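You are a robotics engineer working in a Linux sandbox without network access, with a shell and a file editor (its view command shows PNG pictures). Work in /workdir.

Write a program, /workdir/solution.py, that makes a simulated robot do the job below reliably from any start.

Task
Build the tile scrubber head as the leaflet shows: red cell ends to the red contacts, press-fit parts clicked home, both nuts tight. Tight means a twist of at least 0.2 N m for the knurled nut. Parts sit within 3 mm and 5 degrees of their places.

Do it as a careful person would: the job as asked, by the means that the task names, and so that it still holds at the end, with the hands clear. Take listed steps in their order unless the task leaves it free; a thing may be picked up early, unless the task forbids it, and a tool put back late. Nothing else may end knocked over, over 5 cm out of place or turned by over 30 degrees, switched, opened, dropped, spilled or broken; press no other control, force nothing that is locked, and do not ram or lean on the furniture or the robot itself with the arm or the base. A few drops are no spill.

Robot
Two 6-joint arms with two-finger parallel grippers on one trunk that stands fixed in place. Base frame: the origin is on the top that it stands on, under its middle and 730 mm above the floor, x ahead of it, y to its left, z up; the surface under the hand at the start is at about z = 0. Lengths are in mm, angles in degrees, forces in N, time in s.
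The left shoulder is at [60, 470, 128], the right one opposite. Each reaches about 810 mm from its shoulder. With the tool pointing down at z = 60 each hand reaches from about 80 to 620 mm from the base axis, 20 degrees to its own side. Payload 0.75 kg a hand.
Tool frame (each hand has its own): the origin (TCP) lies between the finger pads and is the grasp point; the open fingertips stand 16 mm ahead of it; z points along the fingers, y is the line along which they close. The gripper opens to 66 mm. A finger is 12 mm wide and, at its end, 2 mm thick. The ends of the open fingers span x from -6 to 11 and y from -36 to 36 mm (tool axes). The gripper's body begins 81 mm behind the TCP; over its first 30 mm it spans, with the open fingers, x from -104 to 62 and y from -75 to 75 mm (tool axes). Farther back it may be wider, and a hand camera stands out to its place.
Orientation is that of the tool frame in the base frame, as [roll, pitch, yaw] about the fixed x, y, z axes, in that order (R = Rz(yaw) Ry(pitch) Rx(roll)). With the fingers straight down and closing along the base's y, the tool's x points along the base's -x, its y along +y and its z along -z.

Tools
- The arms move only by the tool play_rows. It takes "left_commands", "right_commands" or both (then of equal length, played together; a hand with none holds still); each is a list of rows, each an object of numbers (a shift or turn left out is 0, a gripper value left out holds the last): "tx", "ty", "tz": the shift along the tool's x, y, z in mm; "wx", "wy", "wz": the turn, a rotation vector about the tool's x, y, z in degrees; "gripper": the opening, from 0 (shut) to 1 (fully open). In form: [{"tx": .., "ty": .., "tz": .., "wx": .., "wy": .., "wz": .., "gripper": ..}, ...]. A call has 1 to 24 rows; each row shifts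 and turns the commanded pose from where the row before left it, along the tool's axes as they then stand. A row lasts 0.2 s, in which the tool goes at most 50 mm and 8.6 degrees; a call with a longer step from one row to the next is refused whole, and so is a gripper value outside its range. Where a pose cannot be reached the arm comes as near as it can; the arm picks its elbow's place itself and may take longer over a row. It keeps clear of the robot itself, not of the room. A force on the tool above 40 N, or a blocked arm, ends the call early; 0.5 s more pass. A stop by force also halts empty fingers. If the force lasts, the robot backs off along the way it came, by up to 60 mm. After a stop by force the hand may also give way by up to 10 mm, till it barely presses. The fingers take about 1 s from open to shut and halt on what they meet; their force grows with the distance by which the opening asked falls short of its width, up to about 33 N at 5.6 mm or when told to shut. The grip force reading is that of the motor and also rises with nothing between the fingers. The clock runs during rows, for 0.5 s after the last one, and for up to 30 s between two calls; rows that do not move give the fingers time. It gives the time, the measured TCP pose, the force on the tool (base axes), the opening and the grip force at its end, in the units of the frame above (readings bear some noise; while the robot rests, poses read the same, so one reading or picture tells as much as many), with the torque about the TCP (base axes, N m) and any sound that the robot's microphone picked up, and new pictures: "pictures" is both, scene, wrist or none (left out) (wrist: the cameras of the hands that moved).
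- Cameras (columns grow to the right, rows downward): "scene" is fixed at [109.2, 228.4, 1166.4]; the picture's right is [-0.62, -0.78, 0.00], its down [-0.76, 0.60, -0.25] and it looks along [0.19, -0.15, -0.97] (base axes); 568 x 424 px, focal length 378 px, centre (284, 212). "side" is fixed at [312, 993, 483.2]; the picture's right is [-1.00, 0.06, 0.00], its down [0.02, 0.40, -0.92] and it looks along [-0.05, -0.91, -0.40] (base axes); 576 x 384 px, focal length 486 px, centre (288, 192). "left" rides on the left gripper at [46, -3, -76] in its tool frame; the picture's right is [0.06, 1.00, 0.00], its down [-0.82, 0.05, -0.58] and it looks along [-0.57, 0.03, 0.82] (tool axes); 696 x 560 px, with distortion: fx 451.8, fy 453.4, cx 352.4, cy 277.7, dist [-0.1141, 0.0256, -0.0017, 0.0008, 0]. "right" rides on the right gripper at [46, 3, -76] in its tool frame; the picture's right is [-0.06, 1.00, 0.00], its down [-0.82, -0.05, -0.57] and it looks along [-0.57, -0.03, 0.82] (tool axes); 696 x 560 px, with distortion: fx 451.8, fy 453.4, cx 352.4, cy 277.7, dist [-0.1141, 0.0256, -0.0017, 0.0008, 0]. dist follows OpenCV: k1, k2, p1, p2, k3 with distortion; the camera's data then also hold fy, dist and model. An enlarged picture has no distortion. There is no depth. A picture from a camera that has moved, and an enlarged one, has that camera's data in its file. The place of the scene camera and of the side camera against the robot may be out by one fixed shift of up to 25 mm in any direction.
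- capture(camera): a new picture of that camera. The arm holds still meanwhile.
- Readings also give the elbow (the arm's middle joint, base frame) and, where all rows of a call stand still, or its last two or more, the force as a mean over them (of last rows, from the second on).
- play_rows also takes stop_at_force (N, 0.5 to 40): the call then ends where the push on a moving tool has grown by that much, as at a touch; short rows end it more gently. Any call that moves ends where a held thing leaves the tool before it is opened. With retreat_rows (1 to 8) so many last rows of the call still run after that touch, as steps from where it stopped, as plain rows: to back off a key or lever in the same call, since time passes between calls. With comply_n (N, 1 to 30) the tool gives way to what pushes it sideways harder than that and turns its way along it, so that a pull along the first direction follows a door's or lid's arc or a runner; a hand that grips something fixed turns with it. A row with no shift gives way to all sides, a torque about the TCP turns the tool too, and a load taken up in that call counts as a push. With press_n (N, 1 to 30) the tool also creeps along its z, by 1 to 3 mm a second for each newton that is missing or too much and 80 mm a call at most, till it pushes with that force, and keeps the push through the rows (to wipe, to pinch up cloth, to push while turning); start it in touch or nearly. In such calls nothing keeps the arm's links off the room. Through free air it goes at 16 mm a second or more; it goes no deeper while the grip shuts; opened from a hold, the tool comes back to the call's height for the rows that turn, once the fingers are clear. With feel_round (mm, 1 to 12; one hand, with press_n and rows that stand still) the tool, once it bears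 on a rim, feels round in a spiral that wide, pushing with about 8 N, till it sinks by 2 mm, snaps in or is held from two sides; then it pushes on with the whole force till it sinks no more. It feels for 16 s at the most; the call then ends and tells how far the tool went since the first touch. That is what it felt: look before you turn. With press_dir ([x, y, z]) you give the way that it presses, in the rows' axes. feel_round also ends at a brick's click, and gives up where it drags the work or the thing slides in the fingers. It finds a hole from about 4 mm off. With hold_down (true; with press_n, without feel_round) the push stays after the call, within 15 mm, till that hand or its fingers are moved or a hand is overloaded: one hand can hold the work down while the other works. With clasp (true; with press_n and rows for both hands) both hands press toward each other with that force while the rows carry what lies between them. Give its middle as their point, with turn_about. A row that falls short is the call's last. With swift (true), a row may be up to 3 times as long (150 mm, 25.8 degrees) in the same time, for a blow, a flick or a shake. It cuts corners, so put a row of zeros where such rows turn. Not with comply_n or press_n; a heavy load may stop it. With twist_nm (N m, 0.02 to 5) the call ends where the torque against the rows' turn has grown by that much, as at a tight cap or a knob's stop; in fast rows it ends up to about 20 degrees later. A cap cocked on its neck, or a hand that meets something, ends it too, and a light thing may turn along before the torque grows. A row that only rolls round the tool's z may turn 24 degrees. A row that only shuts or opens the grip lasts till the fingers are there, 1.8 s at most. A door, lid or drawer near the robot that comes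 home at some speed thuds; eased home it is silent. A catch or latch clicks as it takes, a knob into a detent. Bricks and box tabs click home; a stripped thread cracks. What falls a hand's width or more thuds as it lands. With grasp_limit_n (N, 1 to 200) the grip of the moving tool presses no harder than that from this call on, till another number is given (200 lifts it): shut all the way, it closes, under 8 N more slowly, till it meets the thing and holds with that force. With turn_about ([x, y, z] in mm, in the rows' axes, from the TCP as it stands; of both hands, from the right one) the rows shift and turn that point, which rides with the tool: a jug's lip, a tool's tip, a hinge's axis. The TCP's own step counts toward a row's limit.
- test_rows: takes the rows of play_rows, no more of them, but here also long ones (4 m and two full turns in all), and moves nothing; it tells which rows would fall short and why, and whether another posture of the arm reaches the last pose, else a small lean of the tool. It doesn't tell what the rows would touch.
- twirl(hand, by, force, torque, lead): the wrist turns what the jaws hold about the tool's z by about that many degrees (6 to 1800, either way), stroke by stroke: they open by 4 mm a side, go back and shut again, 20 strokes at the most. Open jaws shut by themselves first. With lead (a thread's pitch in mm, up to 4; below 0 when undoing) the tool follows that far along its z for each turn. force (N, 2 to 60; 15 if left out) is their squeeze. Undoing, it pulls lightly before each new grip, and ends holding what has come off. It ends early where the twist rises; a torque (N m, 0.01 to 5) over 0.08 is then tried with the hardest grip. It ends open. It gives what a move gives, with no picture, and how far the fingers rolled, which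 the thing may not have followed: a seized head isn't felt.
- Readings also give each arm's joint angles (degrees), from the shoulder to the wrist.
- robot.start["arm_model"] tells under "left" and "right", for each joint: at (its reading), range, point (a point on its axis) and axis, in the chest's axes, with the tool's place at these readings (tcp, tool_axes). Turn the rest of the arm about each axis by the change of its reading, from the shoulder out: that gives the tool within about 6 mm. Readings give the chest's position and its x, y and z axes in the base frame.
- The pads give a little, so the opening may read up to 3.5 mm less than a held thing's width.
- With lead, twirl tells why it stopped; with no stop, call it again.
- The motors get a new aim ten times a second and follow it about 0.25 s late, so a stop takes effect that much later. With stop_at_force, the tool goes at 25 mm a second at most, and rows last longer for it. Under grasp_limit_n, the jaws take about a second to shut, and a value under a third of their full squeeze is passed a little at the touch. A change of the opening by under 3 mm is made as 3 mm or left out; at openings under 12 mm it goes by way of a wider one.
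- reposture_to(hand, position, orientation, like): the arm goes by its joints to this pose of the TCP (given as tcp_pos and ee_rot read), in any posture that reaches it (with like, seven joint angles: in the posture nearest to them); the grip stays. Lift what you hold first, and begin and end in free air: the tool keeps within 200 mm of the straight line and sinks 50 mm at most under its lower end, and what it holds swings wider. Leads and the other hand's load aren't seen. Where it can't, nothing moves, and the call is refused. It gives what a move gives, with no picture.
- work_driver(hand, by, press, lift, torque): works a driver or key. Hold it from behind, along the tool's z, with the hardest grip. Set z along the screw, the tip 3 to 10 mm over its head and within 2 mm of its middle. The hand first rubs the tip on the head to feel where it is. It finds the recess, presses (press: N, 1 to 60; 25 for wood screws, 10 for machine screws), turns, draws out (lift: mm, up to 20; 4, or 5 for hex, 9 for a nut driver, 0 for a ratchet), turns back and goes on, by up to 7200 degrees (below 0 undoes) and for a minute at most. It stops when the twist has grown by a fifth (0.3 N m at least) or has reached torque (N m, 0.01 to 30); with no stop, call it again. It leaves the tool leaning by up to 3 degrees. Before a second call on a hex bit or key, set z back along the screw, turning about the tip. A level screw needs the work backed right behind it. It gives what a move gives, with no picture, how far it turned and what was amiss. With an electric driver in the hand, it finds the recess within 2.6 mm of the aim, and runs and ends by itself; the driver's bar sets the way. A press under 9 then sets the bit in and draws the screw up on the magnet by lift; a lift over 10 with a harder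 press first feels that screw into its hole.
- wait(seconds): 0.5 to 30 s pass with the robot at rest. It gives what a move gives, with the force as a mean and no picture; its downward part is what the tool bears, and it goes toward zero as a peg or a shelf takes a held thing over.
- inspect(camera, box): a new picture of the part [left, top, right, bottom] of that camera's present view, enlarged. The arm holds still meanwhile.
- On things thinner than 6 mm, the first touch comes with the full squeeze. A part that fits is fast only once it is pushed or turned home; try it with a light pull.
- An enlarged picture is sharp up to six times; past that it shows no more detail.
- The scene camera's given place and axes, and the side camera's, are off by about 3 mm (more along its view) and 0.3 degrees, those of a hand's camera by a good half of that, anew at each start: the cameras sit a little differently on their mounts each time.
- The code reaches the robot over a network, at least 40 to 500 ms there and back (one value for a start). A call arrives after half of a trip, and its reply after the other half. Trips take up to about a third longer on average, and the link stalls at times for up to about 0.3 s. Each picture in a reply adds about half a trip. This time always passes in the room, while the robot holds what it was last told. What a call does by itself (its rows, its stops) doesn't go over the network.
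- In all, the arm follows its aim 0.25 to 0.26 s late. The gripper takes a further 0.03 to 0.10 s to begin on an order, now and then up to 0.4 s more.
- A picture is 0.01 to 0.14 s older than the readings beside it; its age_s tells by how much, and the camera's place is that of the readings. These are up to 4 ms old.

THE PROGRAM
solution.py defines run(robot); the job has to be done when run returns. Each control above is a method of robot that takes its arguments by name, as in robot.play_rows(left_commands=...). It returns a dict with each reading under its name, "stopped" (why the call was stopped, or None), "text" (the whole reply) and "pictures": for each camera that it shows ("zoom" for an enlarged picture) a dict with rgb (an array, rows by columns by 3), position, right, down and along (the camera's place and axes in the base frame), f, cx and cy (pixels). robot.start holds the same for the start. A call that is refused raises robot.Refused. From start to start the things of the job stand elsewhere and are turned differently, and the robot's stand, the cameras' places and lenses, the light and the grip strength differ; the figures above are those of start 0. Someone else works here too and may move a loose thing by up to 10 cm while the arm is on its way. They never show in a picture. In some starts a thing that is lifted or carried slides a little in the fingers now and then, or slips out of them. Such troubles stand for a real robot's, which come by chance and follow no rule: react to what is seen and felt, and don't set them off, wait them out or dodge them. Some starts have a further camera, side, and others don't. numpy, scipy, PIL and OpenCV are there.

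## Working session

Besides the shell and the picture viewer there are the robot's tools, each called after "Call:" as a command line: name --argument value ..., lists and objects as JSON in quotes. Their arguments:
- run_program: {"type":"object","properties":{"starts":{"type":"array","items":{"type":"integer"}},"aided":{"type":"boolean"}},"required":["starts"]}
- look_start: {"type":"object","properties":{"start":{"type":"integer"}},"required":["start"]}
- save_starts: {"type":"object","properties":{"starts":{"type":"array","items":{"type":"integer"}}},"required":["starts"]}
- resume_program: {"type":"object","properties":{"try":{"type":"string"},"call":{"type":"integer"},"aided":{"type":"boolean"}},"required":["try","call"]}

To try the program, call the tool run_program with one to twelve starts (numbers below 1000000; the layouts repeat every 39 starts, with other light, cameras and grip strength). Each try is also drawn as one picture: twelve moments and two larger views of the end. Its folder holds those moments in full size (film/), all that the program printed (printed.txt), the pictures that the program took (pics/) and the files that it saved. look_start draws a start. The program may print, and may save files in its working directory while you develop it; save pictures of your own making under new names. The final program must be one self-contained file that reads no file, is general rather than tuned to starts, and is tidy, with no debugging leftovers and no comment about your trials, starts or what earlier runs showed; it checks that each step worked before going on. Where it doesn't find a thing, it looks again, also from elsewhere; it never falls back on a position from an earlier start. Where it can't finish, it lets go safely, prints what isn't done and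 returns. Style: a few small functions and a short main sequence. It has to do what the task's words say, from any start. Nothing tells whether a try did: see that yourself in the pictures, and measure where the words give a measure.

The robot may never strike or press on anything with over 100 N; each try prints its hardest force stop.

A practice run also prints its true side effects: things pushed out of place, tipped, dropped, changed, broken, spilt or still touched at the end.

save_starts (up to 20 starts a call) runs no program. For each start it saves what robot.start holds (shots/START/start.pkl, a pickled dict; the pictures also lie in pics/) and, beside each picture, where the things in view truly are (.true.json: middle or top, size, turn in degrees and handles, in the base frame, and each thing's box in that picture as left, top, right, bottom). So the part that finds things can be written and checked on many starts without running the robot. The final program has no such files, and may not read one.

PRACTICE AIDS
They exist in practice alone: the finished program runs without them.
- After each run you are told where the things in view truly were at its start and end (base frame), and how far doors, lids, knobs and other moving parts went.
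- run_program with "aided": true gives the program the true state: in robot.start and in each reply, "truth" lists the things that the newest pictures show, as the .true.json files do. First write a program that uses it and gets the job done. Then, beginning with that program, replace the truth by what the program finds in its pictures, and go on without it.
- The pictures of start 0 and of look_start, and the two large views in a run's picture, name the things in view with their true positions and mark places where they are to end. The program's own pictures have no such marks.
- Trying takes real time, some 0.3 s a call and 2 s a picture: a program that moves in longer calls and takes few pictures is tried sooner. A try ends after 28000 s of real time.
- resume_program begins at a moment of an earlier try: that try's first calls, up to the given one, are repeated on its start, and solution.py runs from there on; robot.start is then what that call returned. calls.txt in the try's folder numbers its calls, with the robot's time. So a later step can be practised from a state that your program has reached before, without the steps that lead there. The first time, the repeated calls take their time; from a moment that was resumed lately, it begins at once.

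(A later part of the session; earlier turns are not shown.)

```bash
cd /workdir; cat src/f_arm.py
```

```text
# ---------------------------------------------------------------- the arms

OPEN, TIP, PAD = 66.0, 15.6, 3.3  # widest opening; the fingertips' place along the tool's z, and their middle along its x
FULL_GRIP = 200
PARK = np.array([99.0, -17, 106, 0, 91, -90])
LOWEST, HIGHEST = np.array([[-60, -45, 25, -100, 25, -155], [140, 66, 150, 100, 122, 155]])
LAGS = np.array([[-0.2, -2.5, -0.75, -0.2, -0.27, -0.22], [0.2, -0.25, 0.05, 0.2, 0.27, 0.22]])  # aim less joint, falling and rising
TRUST = np.array([0.25, 0.5, 0.15, 0.25, 0.25, 0.25])  # share of a joint's miss that is put down to its lag
STROKE = np.array([0.25, 0.7, 1.0, 0.5, 0.5, 0.5])  # degrees of travel after which it trails evenly
FOLDING = np.array([0, -0.5, 1, 0, -0.5, 0])  # the joint motion that draws the tool in toward the shoulder
SPRING = np.array([6.0, 5.4, 5.0, 1.5, 1.0, 0.5])  # N m for each degree
LASTING = np.array([1, 1, 1, 3, 3, 3, 15, 15, 4.0])  # spread of the errors in the joints' zeros and the stand's place
PASSING = np.array([0.1, 0.15, 0.15, 0.25, 0.25, 0.25])  # spread of the joint errors that change with the posture
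JOLT = np.r_[0.4, np.zeros(5), 3, 3, np.zeros(7)]  # how much of either is added when the work may have been pushed aside
FINGER_SECTIONS = np.array([(TIP, -1.7, 8.5, 1.2), (-42, -13, 21, 21), (-45, -20, 27, 23), (-52, -24, 29, 24), (-76, -20, 20, 24)])


class Setback(Exception):
    """A step went wrong in a way that a fresh try may mend."""


def finger_shape(side):
    shape, sections = Shape(), [box((x0, x1), (0, side * thick), [z]) for z, x0, x1, thick in FINGER_SECTIONS]
    return shape.solid(sections[0] + sections[1]).solid(sum(sections[1:], []))


def fingertips(width):
    """The outline of both fingertips as the hand's camera sees it."""
    shape = Shape(1.0).solid(box((0, 1), (0, 1), (-101, -100)))
    for side in (-1, 1):
        near, far = (8.54, side * width / 2, TIP), (-1.66, side * width / 2, TIP)
        shape.line(near, far, weight=2).line(far, (-7.7, far[1], -20)).line(near, (16.33, near[1] + side * 13.2, -20))
    return shape


def lattice(spacing, *spans):
    """Points on the surface of a box."""
    points = np.array(box(*(np.linspace(low, high, math.ceil((high - low) / spacing) + 1) for low, high in spans)))
    return points[(np.isclose(points, points.min(axis=0)) | np.isclose(points, points.max(axis=0))).any(axis=1)]


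def finger_points():
    """Points round both shut fingers."""
    rims = []
    for z in (TIP, 12, 8, 4, 0, -5, -10, -16, -22, -28, -35, -45, -52, -64):
        x0, x1, thick = (np.interp(-z, -FINGER_SECTIONS[:, 0], column) for column in FINGER_SECTIONS.T[1:])
        rim = lattice(5 if z > -25 else 9, (x0, x1), (0.01, thick))
        rims += [np.c_[rim * (1, side), np.full(len(rim), z)] for side in (-1, 1)]
    return np.vstack(rims).astype(np.float32)


FINGERS, FINGER_POINTS = [finger_shape(-1), finger_shape(1)], finger_points()
BODY_POINTS = np.vstack([lattice(14, (-33, 33), (-76, 76), (-102, -74)), lattice(14, (38, 62), (-22, 22), (-96, -73)),
                         lattice(21, (-120, -60), (-37, 37), (-138, -93)),
                         *(circle(38, z, (0, 0), 10) for z in range(-240, -110, 25))]).astype(np.float32)


def headroom(terrain, tools, points, opening=0.0):
    """The least height over the terrain of points that ride with the tool; the opening spreads them along its y."""
    tools = tools.astype(np.float32)
    spread = np.sign(points[:, 1]) * np.asarray(opening, np.float32)[..., None] / 2
    return terrain.clearance(points @ tools[..., :3, :3].swapaxes(-1, -2) + tools[..., None, :3, 3]
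                             + spread[..., None] * tools[..., None, :3, 1])


def burden(joints):
    """How the arm's reach scales each joint's lag."""
    reach = math.sin(math.radians(joints[1] + 11)) + math.sin(math.radians(joints[1] + joints[2]))
    return np.array([1, 0.25 + 0.42 * reach, 1, 1, 1, 1])


def aloft(joints, swing, lift):
    """These joint angles, with the arm swung away from the trunk and lifted by up to so many degrees."""
    return joints - np.r_[np.clip(joints[0] - 60, 0, swing), np.clip(joints[1] - PARK[1], 0, lift), np.zeros(4)]


def row_between(start, end):
    local = inv(start) @ end
    return dict(zip(("tx", "ty", "tz", "wx", "wy", "wz"), np.r_[local[:3, 3], turn_of(local)].round(5).tolist()))


def eased(count):
    return (1 - np.cos(np.linspace(0, math.pi, count + 1)[1:, None])) / 2


class Arm:
    """One arm: where its tool truly is, as pictures have shown, and how to aim its soft joints."""

    def __init__(self, robot, hand, sounds):
        self.robot, self.hand, self.side, self.sounds = robot, hand, SIDE[hand], sounds
        self.origin = np.zeros(3)
        self.errors, self.spread = np.zeros(15), np.diag(np.r_[LASTING, PASSING] ** 2)
        self.joints = inverse(hand, self.read_pose(robot.start))
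        self.aim, self.lags = self.joints, LAGS.copy()
        self.load = self.hold = self.source = None
        self.astray = True
        self.take(robot.start)
        self.mount = self.true_mount(robot.start["pictures"][hand])

    def read_pose(self, reply):
        return frame(reply[f"{self.hand}_tcp_pos"], Rotation.from_euler("xyz", reply[f"{self.hand}_ee_rot"], degrees=True).as_matrix())

    def take(self, reply):
        joints = inverse(self.hand, self.read_pose(reply))
        kept = np.r_[np.ones(9), np.full(6, 0.9 * math.exp(-norm(joints - self.joints) / 20))]
        self.errors = self.errors * kept
        self.spread = self.spread * np.outer(kept, kept) + np.diag((1 - kept ** 2) * np.r_[LASTING, PASSING] ** 2)
        self.reply, self.joints, self.width = reply, joints, reply[f"{self.hand}_gripper_width"]
        self.sounds.extend(re.findall("snap|pop", str(reply.get("heard"))))

    @property
    def clicked(self):
        """Whether something has clicked home, and not come out again, since the sounds were last cleared."""
        return self.sounds[-1:] == ["snap"]

    @property
    def twist(self):
        """The torque (N m) with which the tool is turning a thing about its z."""
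        return -self.tool()[:3, 2] @ self.reply[f"{self.hand}_moment"]

    def true_mount(self, picture):
        """The camera's pose in the tool's frame, set right by the fingertips in its picture."""
        view, tips = View(picture, inv(self.read_pose(self.reply)) @ camera_pose(picture)), fingertips(self.width)
        starts = [frame(view.pose[:3, :3] @ [*shift / view.scale_at(UP * TIP), depth])
                  for _, shift in best_shifts(view, tips, np.eye(4), 30, 2, 4) for depth in (-3, 0, 3)]
        fit = max((refine(view, tips, start, np.eye(4), firmness(1.7, 0.15), (8, 6, 4, 3, 2)) for start in starts), key=lambda f: f.score)
        return inv(fit.pose) @ view.pose if fit.score > 0.5 else view.pose

    # -- where the tool is

    def tool(self, joints=None):
        """The tool's true pose in the world at these joint readings, or at the present ones."""
        joints = (self.joints if joints is None else joints) + self.errors[:6] + self.errors[9:]
        return shifted(forward(self.hand, joints)[0], self.errors[6:9] - self.origin)

    def solve(self, poses):
        """The joint readings at which the tool truly has these poses."""
        return inverse(self.hand, frame(self.origin - self.errors[6:9]) @ poses) - self.errors[:6] - self.errors[9:]

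    def levers(self, point):
        """How each of the errors moves a point that rides with the tool."""
        joints = jacobian(self.hand, self.joints + self.errors[:6], point + self.origin - self.errors[6:9])
        return np.hstack([joints, np.eye(6, 3), joints])

    def doubt(self, pose):
        """Covariance of where a thing that truly has this pose appears to the hand's camera."""
        levers = self.levers(pose[:3, 3])
        return levers @ self.spread @ levers.T

    def learn(self, fit, pose, spread):
        """Takes in a fit of a thing whose pose is known to within spread; gives the thing's likeliest pose."""
        levers, total = self.levers(pose[:3, 3]), self.doubt(pose) + spread
        pose = nudged(pose, spread @ np.linalg.solve(total, gap(pose, fit.pose)))
        gain, seen = self.spread @ levers.T @ np.linalg.inv(self.doubt(pose)), inv(self.tool()) @ fit.pose
        for _ in range(3):
            self.errors = self.errors + gain @ gap(self.tool() @ seen, pose)
        shrink = np.linalg.solve(fit.information @ total + np.eye(6), fit.information)
        self.spread = self.spread - self.spread @ levers.T @ shrink @ levers @ self.spread
        return pose

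    def fingers(self):
        """The fingers, as screens for a view."""
        return [(shape, self.tool() @ frame((0, side * self.width / 2, 0)), 1.2) for shape, side in zip(FINGERS, (-1, 1))]

    # -- moving

    def play(self, aims, opening=None, at=0, look=False, **options):
        """Sends the aim through these joint angles, setting the opening at one of them; with look, it ends in a picture."""
        rows, pose = [], forward(self.hand, self.aim)[0]
        for number, aim in enumerate([*aims, *aims[-1:] * look]):
            start, step = pose, gap(pose, forward(self.hand, aim)[0])
            count = int(max(norm(step[:3]) / 49, norm(step[3:]) / 8.4)) + 1
            for index in range(count):
                last, pose = pose, nudged(start, step * (index + 1) / count)
                rows.append(row_between(last, pose))
            if opening is not None and number == at:
                rows[-count]["gripper"] = float(np.clip(opening / OPEN, 0, 1))
        for first in range(0, len(rows), 24):
            self.send(rows[first:first + 24], look and first + 24 >= len(rows), **options)
        self.aim = aims[-1]

    def send(self, rows, look, **options):
        """Plays rows. After a stop the aim is known only roughly, and the arm counts as astray."""
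        self.take(self.robot.play_rows(**{f"{self.hand}_commands": rows}, pictures="wrist" if look else "none", **options))
        stop = self.reply["stopped"] or ""
        if stop:
            self.aim, self.astray = self.joints, True
        if self.load and (self.width < 2.5 or "left the tool" in stop):
            self.load, stop = None, "the part slipped out of the fingers"
        if stop:
            raise Setback(stop)

    def reposture(self, joints):
        """Goes to these joint angles through free air, and so sets the aim afresh."""
        pose = forward(self.hand, joints)[0]
        self.take(self.robot.reposture_to(hand=self.hand, position=pose[:3, 3].tolist(), like=np.insert(joints, 2, 0).tolist(),
                                          orientation=Rotation.from_matrix(pose[:3, :3]).as_euler("xyz", degrees=True).tolist()))
        self.aim, self.astray = joints, False

    def lag(self, joints, way):
        """How far the aim has to lead joints that turn these ways (1, -1, or 0 at rest) against friction and weight."""
        return (self.lags[0] * (1 - way) + self.lags[1] * (1 + way)) / 2 * burden(joints)

    def lead(self, path, lead, push=0.0):
        """The aims that draw the joints along a path, from the lead that they have, with a downward push (N); and the last ways."""
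        aims, last, way = [], self.joints, np.zeros(6)
        bearing = -math.degrees(1e-3) * self.levers(apply(self.tool(), (0, 0, TIP)))[2, :6] / SPRING
        for joints in path:
            way = np.where(np.abs(joints - last) > 0.01, np.sign(joints - last), way)
            wanted = self.lag(joints, way) + push * bearing
            if np.abs(wanted - lead).max() > 0.9:
                aims.append(last + lead + 0.8 * (wanted - lead))
            aims.append(joints + wanted)
            last, lead = joints, wanted
        return aims, way

    def follow(self, path, opening=None, push=0.0, free=True, look=False):
        """Leads the joints along a path. In free air, where they end tells of their lags, and how the aim has drifted in reach."""
        aims, way = self.lead(path, self.aim - self.joints, push)
        self.play(aims, opening, look=look)
        if free and not self.astray and (self.tool() - self.tool(path[-1]))[2, 3] < 10:
            miss = path[-1] - self.joints
            drift = np.interp(self.joints[2], (40, 75), (0.35, 0.05)) * FOLDING * (miss.clip(-1.5, 1.5) @ FOLDING) / (FOLDING @ FOLDING)
            trailing = np.array([way < 0, way > 0]) * TRUST * np.clip(miss - drift, -1, 1) / burden(self.joints)
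            self.aim, self.lags = self.aim - drift, LAGS + np.clip(0.96 * (self.lags - LAGS) + trailing, -0.7, 0.7)

    def line(self, goal, stride):
        """The joint path of a straight move of the tool, with at most stride millimetres a row."""
        start = self.tool()
        step = gap(start, goal)
        shares = eased(max(2, math.ceil(1.5 * max(norm(step[:3]) / stride, norm(step[3:]) / 7))))
        return self.solve(np.array([nudged(start, step * share) for share in shares]))

    def stroke(self, goal, point=(0, 0, TIP), lean=1.3, look=False):
        """Brings a point of the tool down on its place in a nearby pose. The elbow moves in jerks: it stays if the tool may lean so far."""
        end, weights = self.solve(goal), np.array([20, 20, 20, 1, 1, 1])[:, None]
        levers = jacobian(self.hand, end + self.errors[:6], apply(goal, point) + self.origin - self.errors[6:9])
        others = np.linalg.lstsq(np.delete(weights * levers, 2, axis=1), -(weights * levers)[:, 2], rcond=None)[0]
        sparing = np.insert(others, 2, 1) * (self.joints - end)[2]
        if norm(levers[3:] @ sparing) < lean:
            end = end + sparing
        change = end - self.joints
        stroke = np.sign(change) * STROKE * (np.abs(change) > 0.12 * STROKE)
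        stroke[1] = STROKE[1]
        end = np.where(stroke == 0, self.joints, end)
        way_there = np.linspace(self.joints, end - stroke, math.ceil(np.abs(change).max() / 2) + 1)[1:]
        self.follow([*way_there, end - 0.6 * stroke, end - 0.2 * stroke, end], look=look)

    def settle(self, goal, within, look=False):
        """Makes up to three strokes, till the fingertips are that near (along x, y, z) to where a nearby pose has them."""
        for _ in range(3):
            if norm(apply(goal - self.tool(), (0, 0, TIP)) / within) > 1:
                self.stroke(goal, look=look)

    def raised(self, joints, height):
        """These joint angles, with the tool that much higher by a turn of the shoulder alone."""
        return joints + np.eye(6)[1] * height / jacobian(self.hand, joints, forward(self.hand, joints)[0][:3, 3])[2, 1]

    def rising(self, joints, height):
        """The joint path of a lift: straight up, or by the shoulder alone where the arm would stretch too far."""
        heights = height * eased(max(2, math.ceil(height / 6)))
        path = self.solve(np.array([shifted(self.tool(joints), rise * UP) for rise in heights]))
        return path if path[-1, 2] > 32 else self.raised(joints, heights)

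    def dip(self, depth, push, look=True):
        """Lowers the tool by the shoulder alone, with a push (N) on top."""
        self.follow(np.linspace(self.joints, self.raised(self.joints, -depth), math.ceil(abs(depth) / 2) + 2)[1:], push=push, free=False, look=look)

    def press(self, *pushes, steady=False):
        """Pushes down with one force (N) after the other till something clicks; steady, each grows slowly. A stop only ends that push."""
        load = self.load
        for push in itertools.takewhile(lambda _: not self.clicked, pushes):
            try:
                self.dip(1, push, look=False)
                if steady and not self.clicked:
                    self.send([{"tz": 0.0}] * 15, False, press_n=30, press_dir=(-self.tool()[2, :3]).tolist())
                    self.aim, self.astray = self.joints, True
            except Setback:
                if self.load is not load:
                    raise

    def let_go(self, opening, rise):
        """Takes all push off the joints, opens the fingers that far, lifts the hand and looks."""
        rest = self.lag(self.joints, 0)
        lift, _ = self.lead(self.rising(self.joints, rise), rest)
        self.load = None if opening is not None else self.load
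        self.play([(self.aim + self.joints + rest) / 2, self.joints + rest, self.joints + rest, *lift], opening, at=2, look=True, grasp_limit_n=FULL_GRIP)

    def set_fingers(self, opening):
        self.play([self.aim], opening)

    def roll(self, angle, opening=None, look=False, **options):
        """Rolls the tool about its z; if the fingers are to be set first, the push is taken off the shoulder for that."""
        count, rows = math.ceil(abs(angle) / 24), []
        if opening is not None:
            rest = np.where(np.arange(6) == 1, self.joints + self.lag(self.joints, 0), self.aim)
            rows, self.aim = [row_between(forward(self.hand, self.aim)[0], forward(self.hand, rest)[0]), {"gripper": opening / OPEN}], rest
        self.aim = self.aim + np.eye(6)[5] * self.side * angle
        self.send(rows + [{"wz": angle / count} for _ in range(count)] + [{"wz": 0.0}] * look, look, **options)

    def picture(self):
        """The hand's picture from the last move, or else a new one."""
        if self.hand not in (self.reply.get("pictures") or {}):
            self.send([{"tz": 0.0}], True)
        return self.reply["pictures"][self.hand]

    def margin(self, terrain, tools, opening):
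        """The least height over the terrain of the hand and its load, at each of these tool poses."""
        heights = [headroom(terrain, tools, FINGER_POINTS, opening), headroom(terrain, tools, BODY_POINTS)]
        if self.load:
            heights.append(headroom(terrain, tools, apply(self.hold, self.load.kind.skin).astype(np.float32)))
        return np.min(heights, axis=0)

    def way_up(self, terrain, joints, opening):
        """Joint path from a pose straight up till the hand and its load are in the clear."""
        rise = min(6 - float(self.margin(terrain, self.tool(joints), opening)), 120)
        return [joints, *self.rising(joints, rise)] if rise > 0 else [joints]

    def travel(self, terrain, goal, opening=None, look=True):
        """Goes up, over and down to these joint angles, well clear of the terrain."""
        width = max(self.width, opening or 0)
        up, down = self.way_up(terrain, self.joints, self.width), self.way_up(terrain, goal, width)[::-1]
        options = []
        for swing, lift in itertools.product((0, 8, 18, 32), (0, 3, 6, 10, 15, 21, 28, 36)):
            corners = [up[-1], aloft(up[-1], swing, lift), aloft(down[0], swing, lift), down[0]]
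            path = self.paced(corners, 0.3)
            tools = np.array([self.tool(joints) for joints in path])
            room = np.minimum(self.margin(terrain, tools, width), self.margin(BLANKET, tools, width)).clip(-80)
            wanted = [room[end] + 0.3 * norm(tools[:, :3, 3] - tools[end, :3, 3]) + 0.3 * norm(path - path[end]) for end in (0, -1)]
            options.append(((np.minimum(np.minimum(*wanted), 22) - room).max(), corners))
            if options[-1][0] < 1.5:
                break
        shortfall, over = min(options, key=lambda option: option[0])
        if shortfall > 20:
            raise Setback("there is no clear way for the arm")
        rise, fall = (list(self.paced(leg, 0.3)) if len(leg) > 1 else [] for leg in (up, down))
        if rise and opening is not None:
            self.follow(rise, free=False)
        self.follow([*rise * (opening is None), *self.paced(over, 0.97), *fall, goal], opening, look=look)

    def paced(self, corners, pace):
        """The rows of a joint path, at that share of the top speed, with an eased start and end."""
        dense = np.vstack([corners[0], *(np.linspace(a, b, int(norm(b - a) / 6) + 2)[1:] for a, b in zip(corners, corners[1:]))])
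        tools = [forward(self.hand, joints)[0] for joints in dense]
        steps = np.array([gap(a, b) for a, b in zip(tools, tools[1:])])
        rows = np.r_[0, np.cumsum(np.maximum(norm(steps[:, :3]) / 45, norm(steps[:, 3:]) / 8.2) / pace + 1e-6)]
        speeds = np.minimum(np.arange(1, math.ceil(rows[-1]) + 3) / 2.5, 1)
        times = np.cumsum(np.minimum(speeds, speeds[::-1]))
        return np.column_stack([np.interp(times * rows[-1] / times[-1], rows, column) for column in dense.T])


BLANKET = Terrain([])
BLANKET.heights[:] = 40.0
```

```bash
cd /workdir; cat src/d_parts.py src/e_find.py
```

```text
# ---------------------------------------------------------------- the parts, in the housing's frame
# The world's origin is the middle of the housing's underside, on the board's top.

TABLE, DECK = -17.0, 27.2
RIM, BOSS = DECK + 31.45, DECK + 15.1
SOLE, SHAFT_TOP, THREAD = RIM + 0.4, BOSS + 50, 6.0
IDLER_PINS, DRIVE_PINS, STUDS = [(0, 18), (0, -18)], [(0, 60), (0, -60)], [(-56, 0), (56, 0)]
CRADLES, WELL, FUSE_SOCKET, MODULE_SOCKET = [(-43, 55), (-43, -55)], (26.9, 18), (44, 78.05), (44, -55)


def box(*spans):
    return list(itertools.product(*spans))


def housing_shape():
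    shape, inside = Shape(2.5), rectangle((137.8, 231.9))
    shape.outline(inside, RIM).outline(inside, DECK).ring(14.1, DECK, WELL)
    shape.solid(box((-69, 69), (-116, 116), (0, DECK))).solid(np.vstack([circle(13, x, (29.5, 0), 12)[:, ::-1] for x in (73, 107.5)]))
    for k in (-1, 1):
        shape.line([k * 72.8, -110, RIM], [k * 72.8, 110, RIM]).line([-64, k * 119.8, RIM], [64, k * 119.8, RIM])
        shape.solid(box((k * 68.9, k * 72.8), (-119.8, 119.8), (0, RIM)))
        shape.solid(box((-72.8, 72.8), (k * 115.95, k * 119.8), (0, RIM)))
    for at in IDLER_PINS + DRIVE_PINS:
        shape.turned([(6.26, DECK, 1), (6.26, BOSS, 1), (2.88, BOSS, 1), (2.88, BOSS + 11.8, 0), (1.84, BOSS + 13, 1)], at)
    for at in STUDS:
        shape.turned([(6.95, DECK, 1), (6.95, RIM + 0.4, 1), (3.1, RIM + 0.4, 1), (3.1, RIM + 16.1, 0), (2, RIM + 17.3, 1)], at)
    for x, y in CRADLES:
        shape.block((10.55, 50.9), DECK, DECK + 2.4, (x, y), foot=0)
        for k in (-1, 1):
            shape.block((15.6, 3.75), DECK, DECK + 16.6, (x, y + k * 35.2))
            for across in (-10.9, 10.9):
                shape.block((2.7, 5.5), DECK, DECK + 12.95, (x + across, y + k * 24))
    for at, outer, inner in ((FUSE_SOCKET, (17.75, 23.7), (10.4, 16.75)), (MODULE_SOCKET, (25.7, 37.7), (18.45, 30.8))):
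        shape.block(outer, DECK, DECK + 9.25, at).outline(rectangle(inner, at), DECK + 9.25)
    return shape


def plug_shape(body, foot):
    sole = rectangle(np.subtract(foot, 3.6))
    shape = Shape(1.0).block(body, 10, 26).block(foot, 1.8, 9.99).outline(sole, 0, 0.5)
    return shape.solid(np.vstack([np.c_[sole, np.zeros(4)], np.c_[rectangle(foot), np.full(4, 1.8)]]))


def gear_shapes(teeth, root, tip, z0, z1, hub, bore=0.0, mouth=0.0):
    """The shape with its teeth, a rough one with a smooth rim, and one with only the edges that stay as it spins."""
    middle = (root + tip) / 2
    rough = Shape(1.5).turned([(middle, z0, 1), (middle, z1, 1)])
    shapes = Shape(1.0).gear(teeth, root, tip, z0, z1), rough, Shape(1.5).solid(rough.solids[0])
    for shape in shapes:
        shape.turned(hub)
        if bore:
            shape.ring(bore, max(z1, hub[-1][1]) + 0.01).ring(mouth, -0.01)
    return shapes


def ring_shape():
    shape = Shape(2.5).ring(54.4, 0).ring(54.4, 8.5, weight=0.5).ring(20.55, 8.51).ring(20.55, 0)
    shape.ring(31.9, 29, weight=0.4).ring(53.9, 29, weight=0.4)
    return shape.hoop(20.55, 54.4, 0, 8.5).hoop(32.2, 53.6, 8.5, 28.8)


def plate_shape():
    shape = Shape(2.5).block((146, 240), 0, 4, foot=0.3).block((26.4, 5.9), 4, 23, foot=0.7)
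    for at in DRIVE_PINS:
        shape.turned([(11.9, 4, 0.5), (11.9, 6.6, 1)], at).ring(7.15, 6.61, at)
    for at in STUDS:
        shape.ring(4.1, 4.01, at)
    return shape


def attitudes(most_tilt, step, spins):
    """Rotations that cover all directions of an axis up to a tilt, with these spins about the axis."""
    found = []
    for tilt in np.arange(0, most_tilt + 1, step):
        count = max(1, round(360 / step * math.sin(math.radians(tilt))))
        found += [rz(360 * k / count) @ ry(tilt) @ rz(spin) for k in range(count) for spin in spins]
    return np.array(found)


# A stretch, from low to high along the z of its pose in the part, that fingers can hold from both sides of its y.
Handle = collections.namedtuple("Handle", "width low high cost pose", defaults=(0, np.eye(4)))
CROSSWISE, ENDWISE = frame(rotation=rz(90)), frame(13 * UP, rx(90) @ ry(90))


class Kind:
    """A sort of part. Its rests are the (tilt, spin) in which it can lie on a flat top, the likeliest first."""

    def __init__(self, name, shapes, colours, handles, rests, teeth=0, boxy=False):
        self.name, self.colours, self.handles, self.teeth, self.boxy = name, colours, handles, teeth, boxy
        self.shape, self.rough, self.core = shapes if teeth else [shapes] * 3
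        points = np.vstack([self.shape.edges[:, :3], *self.shape.solids])
        self.corners = points[ConvexHull(points, qhull_options="C-0.05").vertices]
        self.middle = np.array([0, 0, points[:, 2].max() / 2])
        self.radius = norm(points - self.middle).max()
        self.skin = np.vstack([self.corners, self.rough.edges[::2, :3]])
        self.spins = np.array([frame(rotation=rz(spin)) for spin in range(0, 360, 180 if boxy else 15)])
        self.rests = [ry(tilt) @ rz(spin) for tilt, spin in rests]
        self.attitudes = attitudes(135 if rests[0] == LIES else 180 if len(rests) > 1 else 45, 22.5 if boxy else 15, np.arange(8) * 22.5 if boxy else [0])

    def headings(self, rest, step):
        """All the ways, step degrees apart, in which the part can point while it lies in this rest."""
        span = 360 if abs(rest[2, 2]) < 0.99 else 180 if self.boxy else 1
        return np.array([rz(yaw) @ rest for yaw in np.arange(0, span, step)])

    def flipped(self, pose, width=0.0):
        """The pose, turned end for end about the handle that is nearest to this width."""
        handle = min(self.handles, key=lambda handle: abs(handle.width - width))
        return pose @ handle.pose @ frame((handle.low + handle.high) * UP, rx(180)) @ inv(handle.pose)


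STANDS, LIES, HEADS = (0, 0), (90, 0), (180, 0)
HOUSING = housing_shape()
FUSE = Kind("fuse", plug_shape((19.8, 13.8), (15.8, 9.5)), dict(yellow=1),
            [Handle(14, 10, 26), Handle(20, 10, 26, 0.8, CROSSWISE), Handle(26, -6, 6, 2, ENDWISE)], [STANDS, (90, 90), LIES, HEADS], boxy=True)
MODULE = Kind("control module", plug_shape((33.8, 21.8), (29.7, 17.6)), dict(green=1),
              [Handle(22, 10, 26), Handle(34, 10, 26, 0.8, CROSSWISE), Handle(26, -6, 6, 2, ENDWISE)], [STANDS, (90, 90), LIES, HEADS], boxy=True)
MOTOR = Kind("motor", Shape(1.0).turned([(11.9, 0, 0.5), (14, 2, 0.5), (14, 31.1, 1), (13.7, 31.1, 0), (13.7, 32.9, 0.5),
                                         (13.4, 33.9, 0.5), (2, 33.9, 0.5), (2, 45, 1)]),
             dict(dark=1, grey=1, white=1, table=0, board=-0.7, teal=-0.5), [Handle(28, 2, 32)], [STANDS, LIES])
CELL = Kind("cell", Shape(1.0).turned([(8.15, 0, 0.5), (9, 1, 0.5), (9, 52.9, 1), (9, 64.4, 0.5), (8.15, 65.4, 0.5)]),
            dict(blue=1, red=1), [Handle(18, 26.2, 39.2)], [LIES])
RED_END = np.array(box((-3, 0, 3), (-3, 0, 3), (56, 59, 62)))
IDLER = Kind("idler gear", gear_shapes(24, 17.1, 19.3, 0, 7.2, [(8.05, 7.2, 0.5), (8.05, 14.9, 1)], 3.28, 4.24), dict(white=1, grey=0.6, dark=0.3),
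             [Handle(16, 7.2, 14.9), Handle(35, 0, 7.2, 0.8)], [STANDS, LIES, HEADS], teeth=24)
PINION = Kind("pinion", gear_shapes(12, 8.15, 9.95, 0, 8.3, [(6.45, 8.3, 0.5), (6.45, 16.1, 1)], 2.3, 3), dict(yellow=1),
              [Handle(16.6, 0, 8.3), Handle(12.9, 8.3, 16.1, 2)], [STANDS, LIES, HEADS], teeth=12)
DRIVE = Kind("drive gear", gear_shapes(32, 23.25, 25.33, 0, 7, [(6.17, 7, 0.5), (6.17, 48.1, 0.7), (4.3, 50.1, 0.7)]), dict(orange=1),
             [Handle(12.3, 7, 48)], [STANDS, (114, 0)], teeth=32)
PLATE = Kind("sole plate", plate_shape(), dict(grey=1), [Handle(6, 4, 23)], [STANDS], boxy=True)
BUSHES = Shape().turned([(14, 0, 0), (14, 7, 0)], DRIVE_PINS[0]).turned([(14, 0, 0), (14, 7, 0)], DRIVE_PINS[1])
BUSHES.solid(box((-15, 15), (-5, 5), (0, 24)))
NUT = Kind("knurled nut", gear_shapes(20, 12.7, 13.45, 4.1, 14.1, [(7.6, 0, 1), (7.6, 4.1, 0.5)], 3.3, 4.4), dict(yellow=1),
           [Handle(25.8, 4.1, 14)], [STANDS, LIES, HEADS], teeth=20)
DISC = Kind("driving disc", Shape(2.5).turned([(54.3, 0, 0.5), (54.3, 5, 1), (19.6, 5, 0.7), (19.6, 16, 1)]).ring(6.75, 16.01),
            dict(dark=1), [Handle(39.5, 5, 16)], [STANDS])
RING = Kind("brush ring", ring_shape(), dict(white=1, yellow=1, grey=1, dark=0), [Handle(22, 8.5, 29, 0, frame((0, y, 0))) for y in (-42.9, 42.9)], [STANDS])
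LOCK = Kind("brush lock", Shape(1.5).turned([(26, 0, 1), (26, 1.8, 1), (10.5, 1.8, 0.5), (10.5, 14.2, 0.5), (9.25, 16, 0.5)]),
            dict(red=1), [Handle(21, 1.8, 14.2)], [STANDS, HEADS])


class Seat:
    """A part's pose in the assembly, its way in from the mouth, the play there, how high it may seem after a light push, and if it clicks."""

    def __init__(self, kind, pose, depth, play=1.2, slack=3, clicks=False):
        self.kind, self.pose, self.depth, self.play, self.slack, self.clicks = kind, pose, depth, play, slack, clicks
        self.part, self.tried, self.tamps = None, False, 0


def seats_of(kind, places, z, mouth, rotation=np.eye(3), **fit):
    return [Seat(kind, frame((*place, z), rotation), mouth - z, **fit) for place in places]


def leaflet_steps(red_sides):
    """All seats in the leaflet's order; red_sides tells for each cell holder on which side (y) its red contact is."""
    cells = [Seat(CELL, frame((x, y - 32.7 * end, DECK + 11.6), rx(-90 * end)), 14.2, slack=8.5, clicks=True)
             for (x, y), end in zip(CRADLES, red_sides)]
    return [*seats_of(FUSE, [FUSE_SOCKET], DECK, DECK + 9.25, rz(90), slack=8.5, clicks=True),
            *seats_of(MODULE, [MODULE_SOCKET], DECK, DECK + 9.25, rz(90), slack=8.5, clicks=True),
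            *seats_of(MOTOR, [WELL], DECK - 20, DECK, slack=3.5, clicks=True),
            *cells,
            *seats_of(IDLER, IDLER_PINS, BOSS, BOSS + 13),
            *seats_of(PINION, [WELL], DECK + 13.9, DECK + 25, play=0.8, slack=5, clicks=True),
            *seats_of(DRIVE, DRIVE_PINS, BOSS, BOSS + 13),
            *seats_of(PLATE, [(0, 0)], SOLE, SHAFT_TOP, play=1.8, slack=6),
            *seats_of(NUT, STUDS, SOLE + 4 + THREAD, RIM + 17.3),
            *seats_of(DISC, DRIVE_PINS, SOLE + 6.6, SHAFT_TOP),
            *seats_of(RING, DRIVE_PINS, SOLE + 11.6, SOLE + 22.6, play=0.9, slack=5.5),
            *seats_of(LOCK, DRIVE_PINS, SOLE + 22.6, SHAFT_TOP, slack=8, clicks=True)]
# ---------------------------------------------------------------- heights, and finding parts

class Terrain:
    """The height of everything over the table, on a grid of millimetres."""
    CORNER, CELLS = np.array([-520, -700]), np.array([880, 1400])

    def __init__(self, pieces, under=None):
        self.heights = np.full(self.CELLS, TABLE, np.float32) if under is None else under.heights.copy()
        for shape, pose in pieces:
            planes, starts = shape.planes
            for solid, faces in zip(shape.solids, np.split(planes, starts[1:])):
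                normals = faces[:, :3] @ pose[:3, :3].T
                self.raise_to(apply(pose, solid), normals, faces[:, 3] - normals @ pose[:3, 3])

    def raise_to(self, corners, normals, offsets):
        low, high = self.cells(corners.min(axis=0)), self.cells(corners.max(axis=0)) + 1
        x, y = np.ogrid[low[0]:high[0], low[1]:high[1]]
        top, bottom = np.full(high - low, np.inf), np.full(high - low, -np.inf)
        for (a, b, c), offset in zip(normals, offsets):
            z = -(a * (x + self.CORNER[0]) + b * (y + self.CORNER[1]) + offset) / (c if abs(c) > 1e-4 else 1e-4)
            top, bottom = (np.minimum(top, z), bottom) if c > -1e-4 else (top, np.maximum(bottom, z))
        patch = self.heights[low[0]:high[0], low[1]:high[1]]
        np.maximum(patch, top, out=patch, where=top >= bottom, casting="unsafe")

    def cells(self, points):
        return np.clip(points[..., :2] - self.CORNER + 0.5, 0, self.CELLS - 1).astype(np.int32)

    def grown(self, margin):
        wider = Terrain([], self)
        wider.heights = cv2.dilate(self.heights, cv2.getStructuringElement(cv2.MORPH_ELLIPSE, (2 * margin + 1,) * 2))
        return wider

    def clearance(self, points):
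        """The least height over the terrain in each set of points."""
        cells = self.cells(points)
        return (points[..., 2] - self.heights[cells[..., 0], cells[..., 1]]).min(axis=-1)

    def levels(self, point, radius):
        """The heights that are common round a point, the commonest first."""
        cells = self.cells(point + np.vstack([circle(radius * share, 0, (0, 0), 12) for share in (0.3, 0.7, 1.0)]))
        return [level for level, count in collections.Counter(self.heights[tuple(cells.T)].round()).most_common(3) if count > 1]


def grounded(view, kind, poses, terrain=None, level=0.0):
    """The poses, slid along the line of sight till the part touches the terrain, or else the level."""
    poses = poses.copy()
    corners = kind.corners @ poses[:, :3, :3].swapaxes(1, 2)
    sight = poses[:, :3, 3] + poses[:, :3, :3] @ kind.middle - view.pose[:3, 3]
    for _ in range(2):
        points = corners + poses[:, None, :3, 3]
        height = np.clip(terrain.clearance(points) if terrain else points[..., 2].min(axis=1) - level, -40, 40)
        poses[:, :3, 3] -= sight * (height / np.minimum(sight[:, 2], -0.3 * norm(sight)))[:, None]
    return poses


def support(kind, pose, terrain):
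    """The height of the terrain under a part's core."""
    middle = apply(pose, kind.middle)
    return -float(terrain.clearance((middle + 0.7 * (apply(pose, kind.skin) - middle)) * (1, 1, 0)))


def matched(kind, pose, like):
    """The same placing of a part, spun about its axis till it is most like another pose."""
    local = pose[:3, :3].T @ like[:3, :3]
    spin = math.degrees(math.atan2(local[1, 0] - local[0, 1], local[0, 0] + local[1, 1]))
    return pose @ frame(rotation=rz(180 * round(spin / 180) if kind.boxy else spin))


def posed(kind, middle, rotations):
    poses = np.tile(np.eye(4), (len(rotations), 1, 1))
    poses[:, :3, :3], poses[:, :3, 3] = rotations, middle - rotations @ kind.middle
    return poses


def cover(view, kind, like, poses, reach):
    """Shifts each pose by up to reach (mm) to where its outline best covers the part's colours; gives covers and poses."""
    middle = apply(poses[0], kind.middle)
    scale, inner = view.scale_at(middle), 24
    outer = inner + math.ceil(16 * reach / kind.radius)
    half = round(outer / 16 * kind.radius * scale)
    zoom, centre = outer / half, view.pixels(middle).round()
    crop = cv2.warpAffine(like, np.c_[np.eye(2), half - centre], (2 * half, 2 * half), flags=cv2.INTER_NEAREST)
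    patch = cv2.resize(crop, (2 * outer, 2 * outer), interpolation=cv2.INTER_AREA)
    outlines = [(view.pixels(solid @ poses[:, :3, :3].swapaxes(1, 2) + poses[:, None, :3, 3]) - centre + 0.5) * zoom + inner - 0.5
                for solid in kind.rough.solids]
    covers, poses = np.zeros(len(poses)), poses.copy()
    for index, pose in enumerate(poses):
        template = np.zeros((2 * inner, 2 * inner), np.float32)
        for outline in outlines:
            fill(template, outline[index], 1)
        _, best, _, place = cv2.minMaxLoc(cv2.matchTemplate(patch, template, cv2.TM_CCORR))
        covers[index] = best / (math.pi * 16 ** 2)
        pose[:3, 3] += view.pose[:3, :2] @ (np.array(place) + inner - outer) / zoom / scale
    return covers, poses


def polish(view, kind, pose, stiffness):
    """The fit of a part's full shape, teeth and all, from a pose that is nearly right."""
    if kind is CELL:
        pose = max(pose, kind.flipped(pose), key=lambda way: view.colour_at(apply(way, RED_END), "red"))
    reaches = np.maximum(view.scale_at(pose[:3, 3]) * np.array([1.2, 0.8, 0.6, 0.5, 0.4]), 2)
    starts = [pose @ frame(rotation=rz(90 * k / kind.teeth)) for k in range(4)] if kind.teeth else [pose]
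    best = max((refine(view, kind.shape, start, start, stiffness, reaches[:2]) for start in starts), key=lambda fit: fit.evidence)
    return refine(view, kind.shape, best.pose, best.pose, stiffness, reaches[2:])


def rated(view, kind, like, fits):
    """The fits, the best first; their merit joins what the edges and the colours tell."""
    covers, _ = cover(view, kind, like, np.array([fit.pose for fit in fits]), 1.0)
    for fit, share in zip(fits, covers):
        fit.merit = fit.evidence / (2 * math.pi * kind.radius) + share + fit.score
    return sorted(fits, key=lambda fit: -fit.merit)


def track(view, kind, like, poses, reach, stiffness, tries=3):
    """The best fit of a part within reach (mm) of one of these poses, led by its edges."""
    scale = view.scale_at(apply(poses[0], kind.middle))
    stride, count = 2 + (scale > 2) + (reach * scale > 45), math.ceil(tries / len(poses))
    places = [(score, shifted(pose, view.pose[:3, :2] @ shift / scale))
              for pose in poses for score, shift in best_shifts(view, kind.rough, pose, int(reach * scale), stride, count)]
    starts = [poses[0], *(pose for _, pose in sorted(places, key=lambda place: -place[0])[:tries])]
    reaches, unlike = np.maximum(min(kind.radius, 30) * scale * np.array([0.16, 0.11, 0.08]), 2.5), []
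    for fit in rated(view, kind, like, [refine(view, kind.rough, pose, pose, stiffness, reaches) for pose in starts]):
        if all(norm(gap(other, matched(kind, fit.pose, other)) / (2, 2, 4, 8, 8, 8)) > 1 for other in unlike):
            unlike.append(fit.pose)
    return rated(view, kind, like, [polish(view, kind, pose, stiffness) for pose in unlike[:5]])[0]


def search(view, kind, like, poses, reach, stiffness, tries):
    """The best fit of a part within reach (mm) of one of these poses, led first by its colours."""
    covers, poses = cover(view, kind, like, poses, reach)
    return track(view, kind, like, poses[np.argsort(-covers)[:8 * tries]], 2 + 0.12 * kind.radius, stiffness, tries)


def seeds(view, kind, like, scale):
    """Pixels where the part's colours gather in a sharp spot of its size, the clearest first."""
    step = max(1, int(kind.radius * scale / 6))
    own, sharp = (cv2.resize(layer, None, fx=1 / step, fy=1 / step, interpolation=cv2.INTER_AREA) for layer in (like.clip(0), view.sharp))
    sigma = 0.45 * kind.radius * scale / step
    spots = cv2.GaussianBlur(own, (0, 0), sigma) - cv2.GaussianBlur(own, (0, 0), 2.2 * sigma)
    y, x = np.nonzero((spots == cv2.dilate(spots, np.ones((5, 5)))) & (spots > 0.08))
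    clearness = spots * np.minimum(cv2.GaussianBlur(sharp, (0, 0), 1.5 * sigma) * kind.radius * scale, 3)
    return (np.c_[x, y][np.argsort(-clearness[y, x])] + 0.5) * step - 0.5


def recognise(view, kind, like, point, terrain, method=search):
    """The best fit of a loose part at a point: in one of its rests, unless it clearly leans."""
    def fit_of(rotations, tilt, tries, handicap, **ground):
        poses = grounded(view, kind, posed(kind, point, rotations), **ground)
        fit = method(view, kind, like, poses, 0.5 * kind.radius, firmness((6, 6, 3), (tilt, tilt, 10)), tries)
        lowest = apply(fit.pose, kind.corners)
        astray = lowest[:, 2].min() - ground["level"] if "level" in ground else terrain.clearance(lowest)
        fit.merit -= handicap + 0.05 * max(0, abs(astray) - 4 - 0.01 * view.pose[2, 3])
        fit.merit -= 0.35 * ("level" in ground and abs(support(kind, fit.pose, terrain) - ground["level"]) > 2)
        return fit

    levels = terrain.levels(point, kind.radius + 6)
    fits = [fit_of(kind.headings(rest, min(15, 600 / kind.radius)), 0.4, 4, 0.07 * (index > 0), level=level)
            for index, rest in enumerate(kind.rests) for level in levels]
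    if kind.radius < 100:
        fits.append(fit_of(kind.attitudes, 10, 14, 0.12 if len(levels) > 1 else 0.35, terrain=terrain))
    return max(fits, key=lambda fit: fit.merit)


def locate(view, kind, terrain, wanted, around, ignored, most=3):
    """Fits of a loose part at those spots of its colours, outside the ignored pixels, for which wanted(point) holds; the best first."""
    like, fits = np.where(ignored, np.float32(-1), view.likeness(kind.colours)), []
    spots = seeds(view, kind, like, view.scale_at(around))
    for point in filter(wanted, view.on_plane(spots, around[2]) if len(spots) else []):
        explained = any(fit.merit > 0.9 and norm(apply(fit.pose, kind.middle) - point) < 1.1 * kind.radius for fit in fits)
        if len(fits) < most and not explained:
            fits.append(recognise(view, kind, like, point, terrain))
    return sorted(fits, key=lambda fit: -fit.merit)


def resting(kind, pose, terrain):
    """The pose as it is if the part lies flat in one of its rests, or None if it leans."""
    up, middle = pose[2, :3], apply(pose, kind.middle)
    for rest in kind.rests:
        across = rest[2, :2] * np.sign(rest[2, :2] @ up[:2]) if kind.boxy else unit(up[:2]) * norm(rest[2, :2])
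        own = np.r_[across, rest[2, 2]]
        if own @ up > math.cos(math.radians(1.5 + 60 / kind.radius)):
            flat = posed(kind, middle, (turn(np.degrees(np.cross(pose[:3, :3] @ own, UP))) @ pose[:3, :3])[None])[0]
            drop = support(kind, flat, terrain) - apply(flat, kind.corners)[:, 2].min()
            return shifted(flat, drop * UP) if abs(drop) < 7 else None
```

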